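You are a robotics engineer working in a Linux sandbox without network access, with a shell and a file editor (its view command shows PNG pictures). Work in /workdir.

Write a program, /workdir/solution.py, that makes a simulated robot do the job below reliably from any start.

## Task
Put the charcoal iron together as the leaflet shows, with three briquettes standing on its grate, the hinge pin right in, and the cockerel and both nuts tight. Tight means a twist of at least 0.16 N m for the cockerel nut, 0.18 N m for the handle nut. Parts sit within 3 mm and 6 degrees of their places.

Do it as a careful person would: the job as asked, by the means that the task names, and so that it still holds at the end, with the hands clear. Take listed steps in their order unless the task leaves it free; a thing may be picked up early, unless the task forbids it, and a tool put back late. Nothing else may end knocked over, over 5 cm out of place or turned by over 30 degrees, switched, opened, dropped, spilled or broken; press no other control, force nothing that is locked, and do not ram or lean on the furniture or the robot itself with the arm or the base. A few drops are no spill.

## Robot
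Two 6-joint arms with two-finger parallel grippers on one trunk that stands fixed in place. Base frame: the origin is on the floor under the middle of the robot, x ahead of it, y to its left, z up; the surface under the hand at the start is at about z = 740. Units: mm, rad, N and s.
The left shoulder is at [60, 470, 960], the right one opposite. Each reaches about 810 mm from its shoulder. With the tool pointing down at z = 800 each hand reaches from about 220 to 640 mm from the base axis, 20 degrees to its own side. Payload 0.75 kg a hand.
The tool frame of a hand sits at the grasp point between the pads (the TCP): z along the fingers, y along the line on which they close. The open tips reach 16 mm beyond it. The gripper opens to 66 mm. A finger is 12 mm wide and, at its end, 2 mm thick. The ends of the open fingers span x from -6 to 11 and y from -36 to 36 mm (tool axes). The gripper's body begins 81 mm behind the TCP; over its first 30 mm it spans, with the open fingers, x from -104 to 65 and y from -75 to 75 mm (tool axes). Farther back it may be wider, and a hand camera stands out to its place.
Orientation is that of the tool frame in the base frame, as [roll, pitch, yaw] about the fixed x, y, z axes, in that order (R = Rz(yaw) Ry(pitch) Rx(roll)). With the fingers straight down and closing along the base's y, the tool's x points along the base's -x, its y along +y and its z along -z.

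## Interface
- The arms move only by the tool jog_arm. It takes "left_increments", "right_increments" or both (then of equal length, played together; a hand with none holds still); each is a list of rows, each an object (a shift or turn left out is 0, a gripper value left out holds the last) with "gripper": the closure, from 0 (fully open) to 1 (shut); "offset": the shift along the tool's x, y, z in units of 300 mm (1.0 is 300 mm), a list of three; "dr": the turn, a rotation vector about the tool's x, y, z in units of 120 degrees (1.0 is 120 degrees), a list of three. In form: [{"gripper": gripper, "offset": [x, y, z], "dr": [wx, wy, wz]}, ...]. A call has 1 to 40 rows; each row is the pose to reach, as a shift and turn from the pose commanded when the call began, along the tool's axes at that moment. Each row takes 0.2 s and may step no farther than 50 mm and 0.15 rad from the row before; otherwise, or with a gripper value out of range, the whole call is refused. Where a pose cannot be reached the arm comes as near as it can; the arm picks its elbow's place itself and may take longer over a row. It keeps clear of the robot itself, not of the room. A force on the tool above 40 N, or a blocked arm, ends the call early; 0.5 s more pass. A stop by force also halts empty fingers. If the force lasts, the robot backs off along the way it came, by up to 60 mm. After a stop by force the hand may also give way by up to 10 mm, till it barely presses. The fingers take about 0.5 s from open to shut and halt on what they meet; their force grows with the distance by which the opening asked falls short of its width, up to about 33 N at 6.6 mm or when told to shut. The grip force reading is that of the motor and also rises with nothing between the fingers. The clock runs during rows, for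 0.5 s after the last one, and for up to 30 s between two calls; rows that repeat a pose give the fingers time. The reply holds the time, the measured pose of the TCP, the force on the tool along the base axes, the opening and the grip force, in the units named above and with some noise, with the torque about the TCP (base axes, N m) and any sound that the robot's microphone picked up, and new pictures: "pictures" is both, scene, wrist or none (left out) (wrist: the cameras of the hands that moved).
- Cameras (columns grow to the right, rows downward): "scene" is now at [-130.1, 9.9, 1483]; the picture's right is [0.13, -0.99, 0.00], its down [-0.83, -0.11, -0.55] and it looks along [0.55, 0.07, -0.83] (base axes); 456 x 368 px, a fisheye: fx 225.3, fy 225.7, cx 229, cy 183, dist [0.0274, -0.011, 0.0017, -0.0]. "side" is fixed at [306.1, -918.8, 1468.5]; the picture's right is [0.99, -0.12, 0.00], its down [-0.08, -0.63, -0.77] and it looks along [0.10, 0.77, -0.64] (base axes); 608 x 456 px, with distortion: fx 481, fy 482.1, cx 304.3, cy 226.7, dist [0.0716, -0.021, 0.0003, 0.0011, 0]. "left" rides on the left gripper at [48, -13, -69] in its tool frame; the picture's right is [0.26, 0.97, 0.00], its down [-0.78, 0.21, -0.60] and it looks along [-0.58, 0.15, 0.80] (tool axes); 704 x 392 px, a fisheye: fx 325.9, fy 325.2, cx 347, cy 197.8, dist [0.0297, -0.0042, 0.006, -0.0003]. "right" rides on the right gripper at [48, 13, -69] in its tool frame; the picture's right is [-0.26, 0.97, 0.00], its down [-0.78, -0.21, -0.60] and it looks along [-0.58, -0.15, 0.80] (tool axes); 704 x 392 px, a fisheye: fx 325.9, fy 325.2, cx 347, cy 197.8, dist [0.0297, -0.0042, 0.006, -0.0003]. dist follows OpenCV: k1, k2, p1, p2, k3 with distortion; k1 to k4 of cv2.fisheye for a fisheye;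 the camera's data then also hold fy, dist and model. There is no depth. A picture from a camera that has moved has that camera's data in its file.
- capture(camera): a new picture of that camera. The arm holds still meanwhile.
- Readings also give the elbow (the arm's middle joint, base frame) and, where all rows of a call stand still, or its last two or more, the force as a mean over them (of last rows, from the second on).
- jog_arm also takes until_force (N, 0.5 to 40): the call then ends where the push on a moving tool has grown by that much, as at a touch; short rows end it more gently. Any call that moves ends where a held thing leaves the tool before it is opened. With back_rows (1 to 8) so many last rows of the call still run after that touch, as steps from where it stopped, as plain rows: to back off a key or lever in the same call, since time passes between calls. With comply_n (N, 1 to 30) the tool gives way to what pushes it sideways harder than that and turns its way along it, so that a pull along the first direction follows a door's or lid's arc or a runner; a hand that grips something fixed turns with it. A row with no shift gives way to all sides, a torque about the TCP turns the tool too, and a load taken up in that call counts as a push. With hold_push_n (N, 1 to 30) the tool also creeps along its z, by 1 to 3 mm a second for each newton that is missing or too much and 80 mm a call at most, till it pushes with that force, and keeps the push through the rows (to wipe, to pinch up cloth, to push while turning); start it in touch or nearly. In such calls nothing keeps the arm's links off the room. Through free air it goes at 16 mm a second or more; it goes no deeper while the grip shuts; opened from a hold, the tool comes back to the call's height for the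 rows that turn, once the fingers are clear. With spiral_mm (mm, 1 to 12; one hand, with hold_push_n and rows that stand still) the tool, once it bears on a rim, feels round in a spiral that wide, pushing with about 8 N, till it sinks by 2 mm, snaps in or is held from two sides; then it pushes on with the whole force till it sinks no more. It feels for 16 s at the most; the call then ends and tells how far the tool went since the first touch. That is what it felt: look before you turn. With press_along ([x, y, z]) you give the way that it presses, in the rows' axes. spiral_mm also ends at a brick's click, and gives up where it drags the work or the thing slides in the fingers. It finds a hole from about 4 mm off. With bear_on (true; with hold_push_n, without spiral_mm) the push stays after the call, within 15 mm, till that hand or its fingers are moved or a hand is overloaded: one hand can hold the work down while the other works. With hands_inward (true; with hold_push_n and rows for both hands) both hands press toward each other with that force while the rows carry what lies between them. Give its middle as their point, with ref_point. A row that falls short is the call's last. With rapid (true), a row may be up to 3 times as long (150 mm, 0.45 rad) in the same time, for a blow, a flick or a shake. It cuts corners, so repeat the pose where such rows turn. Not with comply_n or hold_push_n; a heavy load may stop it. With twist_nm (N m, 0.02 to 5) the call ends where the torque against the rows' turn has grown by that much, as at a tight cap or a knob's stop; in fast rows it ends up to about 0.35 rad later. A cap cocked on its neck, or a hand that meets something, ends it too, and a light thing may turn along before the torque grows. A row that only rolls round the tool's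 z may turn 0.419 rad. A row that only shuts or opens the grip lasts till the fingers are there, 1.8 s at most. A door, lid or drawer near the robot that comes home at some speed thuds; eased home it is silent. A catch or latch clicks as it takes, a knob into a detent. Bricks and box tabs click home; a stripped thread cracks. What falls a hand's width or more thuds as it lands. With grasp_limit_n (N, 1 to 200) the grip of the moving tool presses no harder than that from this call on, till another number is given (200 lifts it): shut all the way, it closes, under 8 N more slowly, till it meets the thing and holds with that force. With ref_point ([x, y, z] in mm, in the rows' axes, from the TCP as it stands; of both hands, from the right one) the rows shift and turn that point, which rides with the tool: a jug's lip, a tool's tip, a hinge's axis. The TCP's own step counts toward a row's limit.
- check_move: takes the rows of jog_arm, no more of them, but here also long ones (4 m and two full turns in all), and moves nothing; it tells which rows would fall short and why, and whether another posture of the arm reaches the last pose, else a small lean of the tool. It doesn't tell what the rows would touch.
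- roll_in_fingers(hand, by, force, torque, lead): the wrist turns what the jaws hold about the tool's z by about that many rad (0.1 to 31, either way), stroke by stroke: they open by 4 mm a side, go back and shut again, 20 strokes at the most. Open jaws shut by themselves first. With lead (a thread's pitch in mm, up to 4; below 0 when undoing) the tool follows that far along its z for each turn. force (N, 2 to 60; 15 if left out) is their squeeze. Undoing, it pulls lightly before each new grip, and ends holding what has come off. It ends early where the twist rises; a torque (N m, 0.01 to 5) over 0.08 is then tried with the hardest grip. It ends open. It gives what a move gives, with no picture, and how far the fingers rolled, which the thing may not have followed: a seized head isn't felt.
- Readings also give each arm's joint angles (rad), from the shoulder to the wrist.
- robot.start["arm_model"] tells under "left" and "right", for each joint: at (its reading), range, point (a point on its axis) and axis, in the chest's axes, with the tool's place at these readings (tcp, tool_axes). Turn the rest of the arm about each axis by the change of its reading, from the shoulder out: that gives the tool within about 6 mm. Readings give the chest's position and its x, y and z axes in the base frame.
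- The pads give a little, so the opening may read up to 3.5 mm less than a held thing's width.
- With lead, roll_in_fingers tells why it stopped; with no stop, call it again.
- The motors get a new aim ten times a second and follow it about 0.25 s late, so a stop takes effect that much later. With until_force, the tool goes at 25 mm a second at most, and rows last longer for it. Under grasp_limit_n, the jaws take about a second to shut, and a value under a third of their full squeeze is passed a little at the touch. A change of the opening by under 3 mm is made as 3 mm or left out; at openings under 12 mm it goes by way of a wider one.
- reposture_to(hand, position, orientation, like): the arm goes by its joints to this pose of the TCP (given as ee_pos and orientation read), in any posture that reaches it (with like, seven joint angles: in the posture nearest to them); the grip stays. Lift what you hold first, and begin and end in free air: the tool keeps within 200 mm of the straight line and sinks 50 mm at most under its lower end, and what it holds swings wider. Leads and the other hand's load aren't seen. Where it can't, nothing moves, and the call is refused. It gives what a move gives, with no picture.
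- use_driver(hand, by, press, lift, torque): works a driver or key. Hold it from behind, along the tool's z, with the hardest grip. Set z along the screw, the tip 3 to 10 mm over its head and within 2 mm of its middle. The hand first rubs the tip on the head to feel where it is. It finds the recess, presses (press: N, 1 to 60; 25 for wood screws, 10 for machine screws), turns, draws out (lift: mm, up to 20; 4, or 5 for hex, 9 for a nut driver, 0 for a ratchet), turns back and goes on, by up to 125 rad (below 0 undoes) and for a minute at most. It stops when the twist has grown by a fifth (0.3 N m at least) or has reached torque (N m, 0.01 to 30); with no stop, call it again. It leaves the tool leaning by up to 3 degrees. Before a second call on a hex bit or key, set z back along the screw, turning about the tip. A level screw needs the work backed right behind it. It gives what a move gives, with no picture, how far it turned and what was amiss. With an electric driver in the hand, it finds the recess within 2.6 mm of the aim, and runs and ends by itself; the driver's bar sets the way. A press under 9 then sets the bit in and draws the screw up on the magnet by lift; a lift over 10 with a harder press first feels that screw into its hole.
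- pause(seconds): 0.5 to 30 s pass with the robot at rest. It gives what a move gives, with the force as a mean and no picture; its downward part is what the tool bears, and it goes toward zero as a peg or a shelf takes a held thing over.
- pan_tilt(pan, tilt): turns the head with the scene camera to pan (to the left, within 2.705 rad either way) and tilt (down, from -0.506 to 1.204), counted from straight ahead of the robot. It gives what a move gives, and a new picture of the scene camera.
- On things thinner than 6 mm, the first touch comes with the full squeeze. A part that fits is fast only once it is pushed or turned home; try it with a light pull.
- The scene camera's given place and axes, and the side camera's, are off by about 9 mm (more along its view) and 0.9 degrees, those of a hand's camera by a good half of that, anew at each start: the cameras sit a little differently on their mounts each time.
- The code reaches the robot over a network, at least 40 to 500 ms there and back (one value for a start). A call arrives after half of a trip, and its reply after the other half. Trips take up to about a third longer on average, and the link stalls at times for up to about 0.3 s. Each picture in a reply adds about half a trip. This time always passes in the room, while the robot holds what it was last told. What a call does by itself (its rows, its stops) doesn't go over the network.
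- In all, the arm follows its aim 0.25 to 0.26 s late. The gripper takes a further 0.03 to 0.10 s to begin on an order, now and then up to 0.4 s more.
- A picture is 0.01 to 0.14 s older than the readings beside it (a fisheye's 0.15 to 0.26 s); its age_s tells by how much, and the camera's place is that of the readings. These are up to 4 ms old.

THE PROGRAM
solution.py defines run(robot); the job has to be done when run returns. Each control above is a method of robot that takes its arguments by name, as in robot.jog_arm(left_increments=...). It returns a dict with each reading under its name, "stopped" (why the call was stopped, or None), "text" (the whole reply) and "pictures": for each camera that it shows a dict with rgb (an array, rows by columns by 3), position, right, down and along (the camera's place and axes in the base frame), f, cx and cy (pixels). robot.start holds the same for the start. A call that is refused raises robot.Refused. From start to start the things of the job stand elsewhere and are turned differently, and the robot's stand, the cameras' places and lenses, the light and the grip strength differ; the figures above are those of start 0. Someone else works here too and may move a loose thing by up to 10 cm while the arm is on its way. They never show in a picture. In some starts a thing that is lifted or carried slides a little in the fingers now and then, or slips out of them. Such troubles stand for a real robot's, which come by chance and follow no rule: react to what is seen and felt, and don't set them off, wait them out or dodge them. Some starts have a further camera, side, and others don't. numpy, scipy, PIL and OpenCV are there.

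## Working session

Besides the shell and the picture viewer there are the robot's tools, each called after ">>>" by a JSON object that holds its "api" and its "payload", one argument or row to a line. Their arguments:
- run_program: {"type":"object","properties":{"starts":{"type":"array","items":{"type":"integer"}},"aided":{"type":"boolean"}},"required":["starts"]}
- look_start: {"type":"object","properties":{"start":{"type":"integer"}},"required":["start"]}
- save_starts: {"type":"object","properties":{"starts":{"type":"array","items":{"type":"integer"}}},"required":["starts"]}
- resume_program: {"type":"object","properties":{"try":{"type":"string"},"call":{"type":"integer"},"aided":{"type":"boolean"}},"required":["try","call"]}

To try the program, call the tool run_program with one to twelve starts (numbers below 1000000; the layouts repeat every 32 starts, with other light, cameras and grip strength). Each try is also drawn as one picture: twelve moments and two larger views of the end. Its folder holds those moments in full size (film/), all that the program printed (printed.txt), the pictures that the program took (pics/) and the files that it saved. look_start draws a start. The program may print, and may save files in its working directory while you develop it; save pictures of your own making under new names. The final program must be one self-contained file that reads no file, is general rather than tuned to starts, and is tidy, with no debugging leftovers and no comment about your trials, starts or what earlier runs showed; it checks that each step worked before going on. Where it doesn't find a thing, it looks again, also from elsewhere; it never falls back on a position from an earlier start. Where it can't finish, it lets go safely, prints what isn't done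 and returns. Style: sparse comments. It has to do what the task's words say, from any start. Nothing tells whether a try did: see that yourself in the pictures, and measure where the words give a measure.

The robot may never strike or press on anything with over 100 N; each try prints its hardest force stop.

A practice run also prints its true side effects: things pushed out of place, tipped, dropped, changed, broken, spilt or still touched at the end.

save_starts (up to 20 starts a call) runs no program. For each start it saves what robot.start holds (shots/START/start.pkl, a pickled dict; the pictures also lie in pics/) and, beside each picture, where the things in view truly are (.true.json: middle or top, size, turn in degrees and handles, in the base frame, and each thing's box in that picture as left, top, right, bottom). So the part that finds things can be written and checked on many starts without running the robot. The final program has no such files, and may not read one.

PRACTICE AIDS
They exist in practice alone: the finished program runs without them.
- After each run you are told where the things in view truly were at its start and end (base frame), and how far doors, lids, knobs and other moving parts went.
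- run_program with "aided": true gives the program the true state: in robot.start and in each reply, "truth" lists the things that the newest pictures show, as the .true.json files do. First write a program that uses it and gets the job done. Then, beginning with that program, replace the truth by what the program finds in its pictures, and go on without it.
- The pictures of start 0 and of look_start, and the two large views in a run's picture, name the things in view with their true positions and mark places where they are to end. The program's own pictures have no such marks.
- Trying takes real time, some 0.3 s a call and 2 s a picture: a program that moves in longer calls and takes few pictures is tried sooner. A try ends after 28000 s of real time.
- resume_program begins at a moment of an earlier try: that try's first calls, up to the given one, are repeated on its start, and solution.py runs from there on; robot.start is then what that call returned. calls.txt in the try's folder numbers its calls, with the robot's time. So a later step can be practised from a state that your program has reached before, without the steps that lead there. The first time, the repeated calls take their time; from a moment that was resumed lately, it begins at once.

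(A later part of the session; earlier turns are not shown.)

View /workdir/v/a.png

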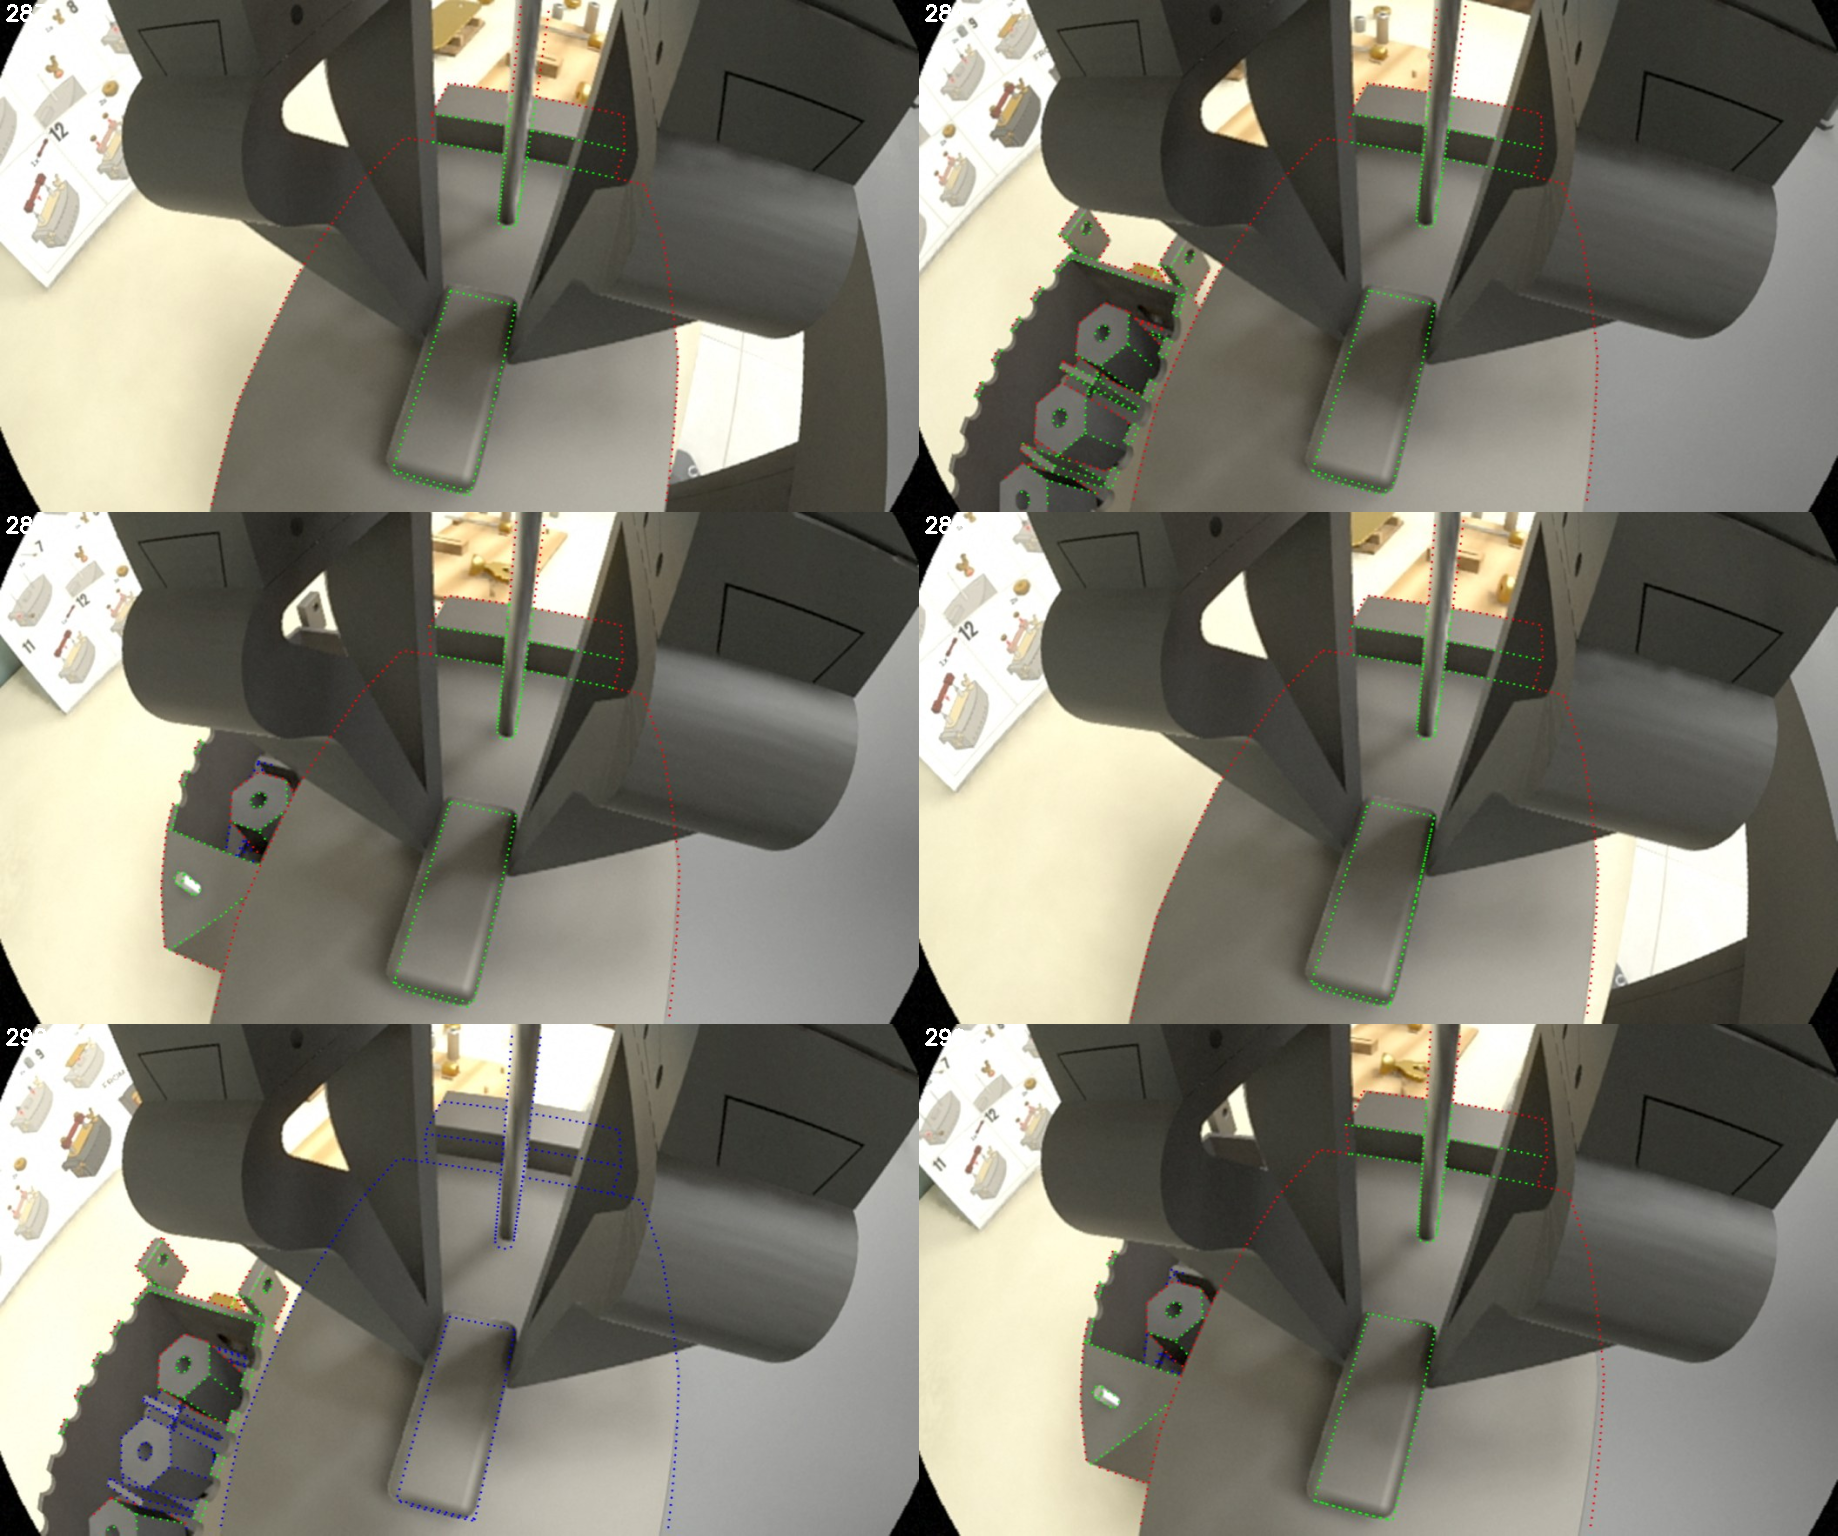

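```bash
cd /workdir && awk '($1>=200 && $1<=275) || ($1>=378 && $1<=412) || ($1>=466 && $1<=520)' runs/028_start119/trace.txt | cut -c1-185 | grep -v CK
```

```text
200 566s look l briquette:0.84/1.00[-0.7  0.5 -0.6][-0.1  0.2 -0.1]
201 569s look l briquette:0.88/1.00[-0.2 -0.1  0.1][-0.1  0.1 -0.1]
202 570s look l briquette:0.88/1.00[ 0.1 -0.3  0.3][-0.  0.  0.]
204 573s reached l gap42.1 F[2. 0. 2.] [-0.5  0.3 -1. ]
205 575s close l gap32.0 F[-0.  0.  5.] w32.9
206 577s look l briquette:0.75/1.00[ 0.1 -0.3  0.1][-0.2 -0.   0.3]
206 577s plan briquette[519. 239. 815.] l0@[519. 239.] l0@[339.  56.]
207 582s look l body:0.79/0.37[ 0.4 -0.5  0.2][-0.2 -0.2  0.2] briquette:0.36/1.00[-0.2 -0.2 -5.3][-0.6  0.2 -0.3]
208 584s look l body:0.78/0.38[ 0.1 -0.1  0. ][-0.2 -0.2  0.1] briquette:0.36/1.00[-0.2 -0.2 -5.3][-0.6  0.2 -0.1]
209 586s look l body:0.77/0.38[ 0.1 -0.1  0.1][-0.1 -0.2  0.1] briquette:0.38/1.00[-0.2 -0.2 -5.2][-0.7  0.3 -0.2]
210 588s approach l gap32.0 F[-0. -1.  2.] [-0.3 -0.2  0.3]
211 589s slide l gap32.0 F[ 1. -1.  2.] 43.0 [ 0.1 -0.8  1.3] -1.3
212 591s slide l gap32.0 F[ 1. -1.  2.] 23.5 [-0.1 -0.3  0.1] -0.1
213 592s slide l gap32.0 F[ 1. -1.  7.] 4.0 [-0.2 -0.1 -0.4] 0.4
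215 595s bear l gap32.0 F[-0.  1. 13.] 3.9 [-1.9  2.1 -7.4]
216 598s !! Trying again: the briquette stuck 4 mm from its seat
216 598s plan briquette[338.  58. 843.] l0@[338.  58.] l0@[339.  57.]
217 600s look l body:0.80/0.35[ 0.  -0.5 -0.2][-0.2 -0.1  0.1] briquette:0.38/1.00[ 0.1  0.7 -4.8][ 0.5 -0.  -0.4]
218 602s look l body:0.79/0.39[ 0.3 -0.  -0.2][-0.1 -0.1  0.1] briquette:0.36/1.00[ 0.1  0.7 -4.7][ 0.5 -0.1 -0.3]
219 604s look l body:0.78/0.39[ 0.2 -0.1 -0.2][-0.1 -0.1  0. ] briquette:0.36/1.00[ 0.1  0.7 -4.8][ 0.6 -0.1 -0.3]
220 606s approach l gap32.0 F[ 0. -1.  2.] [ 0.1  0.4 -0.1]
221 607s slide l gap32.0 F[ 0. -1.  3.] 43.0 [ 0.4  0.1 -0.8] 0.8
222 609s slide l gap32.0 F[ 0. -0.  3.] 23.5 [ 0.6 -0.4 -0.8] 0.8
223 610s slide l gap32.0 F[ 0. -1.  2.] 4.0 [ 0.1  0.7 -0.4] 0.4
225 613s bear l gap32.0 F[-5.  6. 11.] 4.0 [-1.4  2.8 -7.5]
226 616s !! Trying again: the briquette stuck 4 mm from its seat
226 616s plan briquette[338.  57. 845.] l1@[338.  57.] l0@[339.  57.]
227 618s look l body:0.79/0.35[-0.  -0.4 -0.1][-0.2 -0.1  0.1] briquette:0.38/1.00[-0.1  0.4 -4.8][ 0.1  0.1 -0.4]
228 620s look l body:0.80/0.38[ 0.4 -0.3 -0.2][-0.2 -0.1  0. ] briquette:0.36/1.00[ 0.   0.4 -4.7][ 0.1 -0.1 -0.4]
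229 622s look l body:0.80/0.40[-0.  -0.3 -0.2][-0. -0. -0.] briquette:0.34/1.00[ 0.1  0.4 -4.7][ 0.1 -0.1 -0.3]
230 624s approach l gap32.0 F[-0.  0.  2.] [ 0.  -0.5 -0.2]
231 625s slide l gap32.0 F[ 0. -2.  2.] 43.0 [-0.3  0.3 -0.7] 0.7
232 627s slide l gap32.0 F[ 1. -1.  2.] 23.5 [-0.1 -0.1  0.4] -0.4
233 629s slide l gap32.0 F[ 1. -1.  3.] 4.0 [-0.4  0.7 -0.9] 0.9
235 632s bear l gap32.0 F[-0.  2. 14.] 3.6 [-1.5  2.6 -7.1]
236 634s !! Trying again: the briquette stuck 4 mm from its seat
236 634s plan briquette[339.  57. 845.] l0@[339.  57.] l0@[339.  57.]
237 636s look l body:0.81/0.37[ 0.  -0.2 -0. ][-0.1 -0.1  0.1] briquette:0.38/1.00[ 0.1  0.7 -4.5][ 0.3 -0.1 -0.2]
238 638s look l body:0.79/0.37[ 0.4 -0.1 -0.4][-0.1 -0.1  0. ] briquette:0.35/1.00[ 0.1  0.8 -4.4][ 0.4 -0.1 -0.4]
239 640s look l body:0.79/0.38[ 0.   0.1 -0.3][-0.  -0.1 -0. ] briquette:0.34/1.00[ 0.1  0.7 -4.5][ 0.4 -0.  -0.4]
240 642s approach l gap32.0 F[-1.  0.  2.] [0.1 0.2 0.2]
241 643s slide l gap32.0 F[-0. -0.  2.] 43.0 [-0.5  0.2 -0.3] 0.3
242 645s slide l gap32.0 F[ 1. -0.  2.] 23.5 [-0.6 -0.1 -1.2] 1.2
243 647s slide l gap32.0 F[ 1. -1.  2.] 4.0 [-0.9  1.1 -1.4] 1.4
245 650s bear l gap32.0 F[-1.  2. 12.] 3.7 [-1.6  2.2 -7.2]
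246 652s !! Trying again: the briquette stuck 4 mm from its seat
246 652s plan briquette[339.  57. 845.] l0@[339.  57.] l0@[339.  57.]
247 654s look l body:0.79/0.36[ 0.1 -0.3  0. ][-0.2 -0.1  0. ] briquette:0.38/1.00[-0.   0.3 -4.5][-0.   0.1 -0.3]
248 656s look l body:0.80/0.38[ 0.1 -0.4 -0.3][-0.2 -0.   0.1] briquette:0.34/1.00[-0.   0.3 -4.5][-0.1  0.  -0.4]
249 658s look l body:0.79/0.37[-0.  -0.1 -0.3][-0.1 -0.1 -0. ] briquette:0.36/1.00[ 0.   0.3 -4.5][-0.   0.  -0.3]
250 660s approach l gap32.0 F[-0.  1.  1.] [ 1.  -0.4  0.5]
251 662s slide l gap32.0 F[ 1. -1.  2.] 43.0 [ 0.6  0.3 -0.8] 0.8
252 663s slide l gap32.0 F[ 1. -1.  2.] 23.5 [ 0.5 -0.3 -0.8] 0.8
253 665s slide l gap32.0 F[ 2. -4.  8.] 4.0 [-0.1  0.   0.2] -0.2
255 668s bear l gap32.0 F[-2.  2. 13.] 3.5 [-1.1  1.7 -7. ]
256 671s !! Trying again: the briquette stuck 4 mm from its seat
256 671s plan briquette[339.  58. 845.] l1@[339.  58.] l0@[339.  57.]
257 672s look l body:0.79/0.36[ 0.  -0.2  0. ][-0.1 -0.   0.1] briquette:0.37/1.00[-0.   0.6 -4.3][ 0.3  0.2 -0.3]
258 675s look l body:0.80/0.38[ 0.3  0.  -0.2][-0.  -0.1 -0.1] briquette:0.36/1.00[-0.1 -0.2 -0.5][ 0.1  0.1 -0.2]
259 676s look l body:0.80/0.37[-0.  -0.1  0. ][-0.  -0.1  0.1] briquette:0.37/1.00[ 0.  -0.1 -0.3][ 0.1 -0.  -0. ]
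260 678s approach l gap32.0 F[ 0. -1.  2.] [ 0.3  0.4 -0.1]
261 680s slide l gap32.0 F[0. 0. 2.] 43.0 [0.2 0.4 0.3] -0.3
262 681s slide l gap32.0 F[ 1. -2.  2.] 23.5 [ 0.2  0.2 -0.3] 0.3
263 683s slide l gap32.0 F[ 1. -0.  4.] 4.0 [ 0.4  0.5 -0.6] 0.6
265 686s bear l gap32.0 F[ 1.  1. 10.] -0.7 [ 0.5  0.9 -2.8]
269 692s look l briquette:0.46/1.00[ 0.8 -0.7 -1.2][-0.2 -0.3 -0.1]
269 692s seated briquette[338.  56. 783.] [-0.8  0.2 -0.9] [-0.1  0.2  0. ] score0.46 n313 share1.00
269 692s plan briquette[549. 403. 762.] l0@[549. 403.] l0@[332.   9.]
270 698s look l briquette:0.88/1.00[-0.2  0.2 -2.2][-0.1  0.2  0.1]
271 701s look l briquette:0.87/1.00[ 0.5 -0.1 -0.7][-0.1  0.   0.2]
272 702s look l briquette:0.85/0.97[ 0.4  0.  -0.2][-0.1 -0.1 -0. ]
274 705s reached l gap42.1 F[-0. -1.  3.] [-0.   0.5  0.3]
275 707s close l gap32.0 F[ 0. -1.  4.] w32.9
378 967s look r hinge pin:0.53/1.00[-0.3 -0.   0.2][ 0.  -0.2  0.4]
379 970s look r hinge pin:0.59/1.00[0.  0.4 0.4][ 0.  -0.  -2.7]
380 971s look r hinge pin:0.58/1.00[ 0.3  0.2 -0.2][-0.2 -0.4 -4.4]
382 974s reached r gap25.7 F[-5. -1.  4.] [0.7 0.6 0.4]
383 975s close r gap14.8 F[-5. -2.  2.] w16
384 978s look r hinge pin:0.53/0.90[ 0.3 -0.1  0.7][ 0.2 -7.  -2. ]
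384 978s plan hinge pin[ 429. -427.  813.] r1@[ 429. -427.] r1@[ 358. -206.]
387 990s look r lid:- hinge pin:0.44/0.89[0.9 0.  0.1][-0.9 -6.  -4.1]
388 995s look r lid:0.51/0.46[2.4 0.5 2.8][ 0.1  1.  -0.1] hinge pin:0.43/0.90[ 0.   0.3 -0.4][-0.4 -4.9 -2.6]
389 999s look r lid:0.48/0.62[ 2.  -0.4  1.5][0.3 1.1 0.3] hinge pin:0.47/0.90[ 0.3 -0.   0.3][ 0.3  1.3 -3.4]
392 1006s look r hinge pin:0.46/0.89[-0.8 -0.1  0.6][0.4 9.3 1.8]
393 1008s approach r gap14.8 F[11.  7. -3.] [-0.4  0.  -0.8]
394 1010s slide r gap14.8 F[15.  8. -2.] 83.0 [-5.7 -0.1 -3.5] 5.6
395 1015s felt r gap14.8 F[ 1. -1.  1.] 83.0 [-4.6  0.7 -1.6] 5.0
396 1020s felt r gap14.8 F[-6. -6. -0.] 83.0 [-4.1  0.3 -0.9] 4.0
397 1022s !! Trying again: the hinge pin stuck 87 mm from its seat
397 1022s plan hinge pin[ 459. -188.  828.] r2@[ 459. -188.] r2@[ 357. -205.]
398 1025s look r lid:- hinge pin:0.54/0.88[-2.5  0.1 -0.4][ 1.1 15.9 -0.1]
399 1030s look r lid:0.51/0.46[0.4 0.9 1.1][ 0.3  0.2 -0.2] hinge pin:0.38/0.89[-0.2  0.  -0.5][-0.2  0.3 -1.1]
400 1034s look r lid:0.48/0.60[0.2 0.3 0.8][0.2 0.5 0.1] hinge pin:0.44/0.89[ 0.1  0.  -0.2][-0.6 -0.1  0.2]
403 1041s look r hinge pin:0.47/0.89[ 0.3 -0.2  0. ][-0.5  0.1 -0.2]
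404 1043s approach r gap14.8 F[11.  7. -3.] [-0.5  0.2 -0.2]
405 1044s slide r gap14.8 F[14.  8. -2.] 83.0 [-5.2  0.2 -1.6] 5.1
406 1049s felt r gap15.1 F[-3. -3.  1.] 83.0 [-4.6  1.4 -0.9] 4.4
407 1055s felt r gap14.8 F[-5. -4.  1.] 83.0 [-0.8  0.5  0.3] 0.7
408 1056s slide r gap14.8 F[10.  6. -4.] 73.1 [-1.6  1.2  0.5] 1.4
409 1058s slide r gap14.8 F[10.  6. -4.] 63.2 [-1.3  0.4  0.4] 1.2
410 1060s slide r gap14.8 F[10.  7. -3.] 53.4 [-1.6  0.9  1. ] 1.4
411 1062s slide r gap14.8 F[10.  6. -4.] 43.5 [-1.8  1.6  0.8] 1.5
412 1063s slide r gap14.8 F[10.  6. -5.] 33.6 [-2.1  2.   1.3] 1.8
466 1199s reached r gap17.4 F[0. 1. 2.] [1.2 0.1 0.3]
467 1200s close r gap7.8 F[2. 0. 7.] w7
468 1202s look r cockerel:0.47/0.83[ 0.  -0.2  1.6][-0.   2.7 -0.2]
468 1202s plan cockerel[ 521. -483.  823.] r1@[ 521. -483.] r3@[319.  -9.]
471 1217s look r lid:0.46/0.49[-1.9  0.3 -2.5][0.2 0.1 0.1] cockerel:0.47/0.81[ 3.1  0.  -1.3][ 0.5 -3.8  0.2]
472 1220s look r lid:0.60/0.61[ 0.  -0.1 -0.3][-0.2 -0.2 -0. ] cockerel:0.49/0.84[-0.1  0.  -0. ][-0.5 -0.1 -1.1]
473 1224s look r lid:0.46/0.66[0.6 0.5 0.1][-0.4  0.3 -0.3] cockerel:0.47/0.82[-0.3  0.3 -1. ][ 0.4 -0.3  0.6]
476 1233s look r cockerel:0.56/0.73[ 1.2  0.2 -5. ][ 0.5 -2.9  0.4]
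477 1234s approach r gap7.5 F[-5. -9.  3.] [-3.6 -0.3 -3.1]
478 1236s slide r gap7.5 F[ 7.  8. 14.] 7.4 [-6.4 -1.8 -8.1] 8.1
479 1241s felt r gap7.5 F[ -5. -10.   6.] 7.4 [-2.7 -0.1 -4.9] 8.0
480 1246s felt r gap7.5 F[ -6. -11.   5.] 7.4 [-0.9 -0.5 -4.9] 7.9
481 1248s !! Trying again: the cockerel did not go on its stud
481 1248s plan cockerel[317.  -9. 874.] r4@[317.  -9.] r4@[319. -10.]
482 1250s look r lid:0.52/0.53[-0.5  0.  -0.6][-0.1 -0.3  0.2] cockerel:0.58/0.74[-3.4 -0.2  1.7][-0.3  5.5 -0.1]
483 1253s look r lid:0.42/0.46[-0.1  0.  -0.1][ 0.  -0.1  0.1] cockerel:0.54/0.73[ 0.1  0.  -0.8][-0.1 -0.5 -0. ]
484 1255s look r lid:0.43/0.43[ 0.  -0.1 -0.2][ 0.1 -0.1  0.1] cockerel:0.55/0.74[ 0.  -0.1 -0.4][-0.2 -0.2  0. ]
485 1257s approach r gap7.5 F[ 0. -1.  8.] [-0.1  0.2 -3. ]
486 1258s slide r gap7.8 F[ 4.  5. 15.] 7.4 [-3.  -2.3 -8.2] 8.2
487 1264s felt r gap7.8 F[ -5. -10.   4.] 7.4 [-1.9 -1.4 -5.2] 8.4
488 1269s felt r gap7.8 F[ -5. -10.   3.] 7.4 [-1.5 -1.7 -5. ] 8.4
489 1270s !! Trying again: the cockerel did not go on its stud
489 1270s plan cockerel[319. -10. 875.] r1@[319. -10.] r1@[319. -10.]
490 1273s look r lid:0.50/0.53[ 0.2  0.4 -0.4][ 0.  -0.1 -0.1] cockerel:0.42/0.83[-3.1  0.5  1.6][0.7 4.8 0.1]
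491 1275s look r lid:0.46/0.46[0.6 0.  0.6][-0.1 -0.1 -0.3] cockerel:0.55/0.69[ 2.7 -0.6 -2.7][-0.6 -4.   0.4]
492 1277s look r lid:0.42/0.41[-0.4 -0.4 -0.5][-0.1  0.   0.3] cockerel:0.46/0.78[-0.1 -0.1 -0.2][-0.5  0.1 -0.9]
493 1279s approach r gap7.3 F[-1. -3.  6.] [-0.  -0.7 -2.8]
494 1281s slide r gap7.3 F[ 1.  2. 12.] 7.4 [-3.  -2.1 -8. ] 8.0
495 1286s felt r gap7.3 F[ -6. -10.   4.] 7.4 [-1.5 -0.9 -5. ] 7.9
496 1291s felt r gap7.3 F[-5. -9.  2.] 7.4 [-1.1 -1.1 -5.2] 8.2
497 1293s !! Trying again: the cockerel did not go on its stud
497 1293s plan cockerel[318.  -9. 874.] r2@[318.  -9.] r2@[319. -10.]
498 1296s look r lid:0.49/0.53[-0.3  0.4 -0. ][0.1 0.1 0. ] cockerel:0.46/0.73[-3.6 -0.2  1.4][-0.2  4.8  0.3]
499 1298s look r lid:0.46/0.44[0.6 0.1 0.3][-0.2 -0.2 -0.3] cockerel:0.45/0.73[ 0.6  0.3 -0.7][ 0.3 -0.8 -0.3]
500 1300s look r lid:0.46/0.39[ 0.3  0.1 -0.1][-0.1 -0.1 -0. ] cockerel:0.46/0.73[ 0.3  0.4 -0.3][ 0.5 -0.5 -0.2]
501 1302s approach r gap7.3 F[2. 3. 6.] [-0.2 -0.4 -2.2]
502 1303s slide r gap7.5 F[-0. -2. 13.] 7.4 [-2.1 -1.9 -7.9] 7.9
503 1308s felt r gap7.3 F[-0. -2.  5.] 7.4 [-1.5 -2.1 -5.1] 7.9
504 1314s felt r gap7.3 F[-1. -4.  4.] 7.4 [-1.2 -1.1 -5.1] 8.1
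505 1315s !! Trying again: the cockerel did not go on its stud
505 1315s plan cockerel[318.  -9. 874.] r6@[318.  -9.] r6@[319. -10.]
506 1318s look r lid:0.44/0.52[0.1 0.2 0.2][ 0.2  0.1 -0.1] cockerel:0.45/0.79[-3.  -0.3 -0. ][-0.9  3.7 -0.7]
507 1321s look r lid:0.47/0.58[-0.5 -0.4 -0.9][ 0.1 -0.1  0.4] cockerel:0.51/0.75[-0.1 -0.  -0.1][0.3 0.  1.2]
508 1325s look r lid:0.50/0.66[ 0.1  0.5 -0.9][ 0.1  0.  -0.6] cockerel:0.52/0.72[ 0.   0.3 -0.3][ 0.4 -0.1  0.5]
511 1334s look r cockerel:0.51/0.71[0.9 0.2 0.4][ 0.7 -0.9  0.6]
512 1335s approach r gap7.3 F[-4. -9.  2.] [-1.1 -1.5 -2.8]
513 1337s slide r gap7.5 F[ 1.  4. 14.] 7.4 [-2.7 -3.  -8.4] 8.4
514 1342s felt r gap7.5 F[ -4. -10.   3.] 7.4 [-2.3 -1.1 -5.1] 8.5
515 1347s felt r gap7.5 F[-5. -9.  2.] 7.4 [-1.1 -1.4 -4.9] 8.3
516 1349s !! Trying again: the cockerel did not go on its stud
516 1349s plan cockerel[319.  -9. 876.] r9@[319.  -9.] r10@[319. -10.]
517 1352s look r lid:0.46/0.47[ 0.3 -0.   0.7][ 0.1 -0.1  0.1] cockerel:0.46/0.79[-1.1  0.1  0.5][0.3 1.7 0.2]
518 1354s look r lid:0.45/0.67[-0.5 -0.7 -0.7][-0.1 -0.2  0.5] cockerel:0.45/0.77[-0.7 -0.1  0.6][0.1 1.1 0.5]
519 1359s look r lid:0.51/0.67[ 0.   0.7 -0.7][ 0.   0.1 -0.6] cockerel:0.51/0.73[-0.7  0.1 -0.4][0.2 0.7 0.9]
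```

```bash
cd /workdir && ls runs/028_start119/dbg | tr '\n' ' ' | tail -c 900
```

```text
0270.jpg 0271.jpg 0272.jpg 0276.jpg 0278.jpg 0279.jpg 0280.jpg 0290.jpg 0291.jpg 0292.jpg 0293.jpg 0297.jpg 0299.jpg 0300.jpg 0301.jpg 0304.jpg 0313.jpg 0314.jpg 0315.jpg 0318.jpg 0327.jpg 0331.jpg 0332.jpg 0333.jpg 0337.jpg 0339.jpg 0346.jpg 0347.jpg 0348.jpg 0349.jpg 0353.jpg 0354.jpg 0362.jpg 0364.jpg 0365.jpg 0366.jpg 0375.jpg 0376.jpg 0378.jpg 0379.jpg 0380.jpg 0384.jpg 0387.jpg 0388.jpg 0389.jpg 0392.jpg 0398.jpg 0399.jpg 0400.jpg 0403.jpg 0424.jpg 0425.jpg 0427.jpg 0428.jpg 0429.jpg 0430.jpg 0434.jpg 0435.jpg 0442.jpg 0445.jpg 0446.jpg 0447.jpg 0451.jpg 0453.jpg 0460.jpg 0462.jpg 0463.jpg 0464.jpg 0468.jpg 0471.jpg 0472.jpg 0473.jpg 0476.jpg 0482.jpg 0483.jpg 0484.jpg 0490.jpg 0491.jpg 0492.jpg 0498.jpg 0499.jpg 0500.jpg 0506.jpg 0507.jpg 0508.jpg 0511.jpg 0517.jpg 0518.jpg 0519.jpg 0522.jpg 0528.jpg 0529.jpg 0530.jpg 0533.jpg 0539.jpg 0540.jpg 0541.jpg 0544.jpg 0550.jpg 0557.jpg 
```

```bash
cd /workdir; wc -l src/*.py; cat mk.sh; ls runs | tail -8
```

```text
   101 src/a_geom.py
   135 src/b_shape.py
   162 src/c_parts.py
   209 src/d_view.py
   228 src/e_arm.py
   312 src/f_world.py
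   125 src/g_kinds.py
   245 src/h_shop.py
   257 src/i_plan.py
   172 src/j_hands.py
   386 src/k_job.py
  2332 total
#!/bin/bash
cd /workdir; cat src/*.py devtail.py > solution.py; echo "STOP_AT,STOP_HELD=${1:-99},${2:-0}" >> solution.py; python3 -c "
exec(open('solution.py').read())" && echo built
024_start18
025_start18
026_start18
027_start18
028_start100
028_start111
028_start119
028_start137
```

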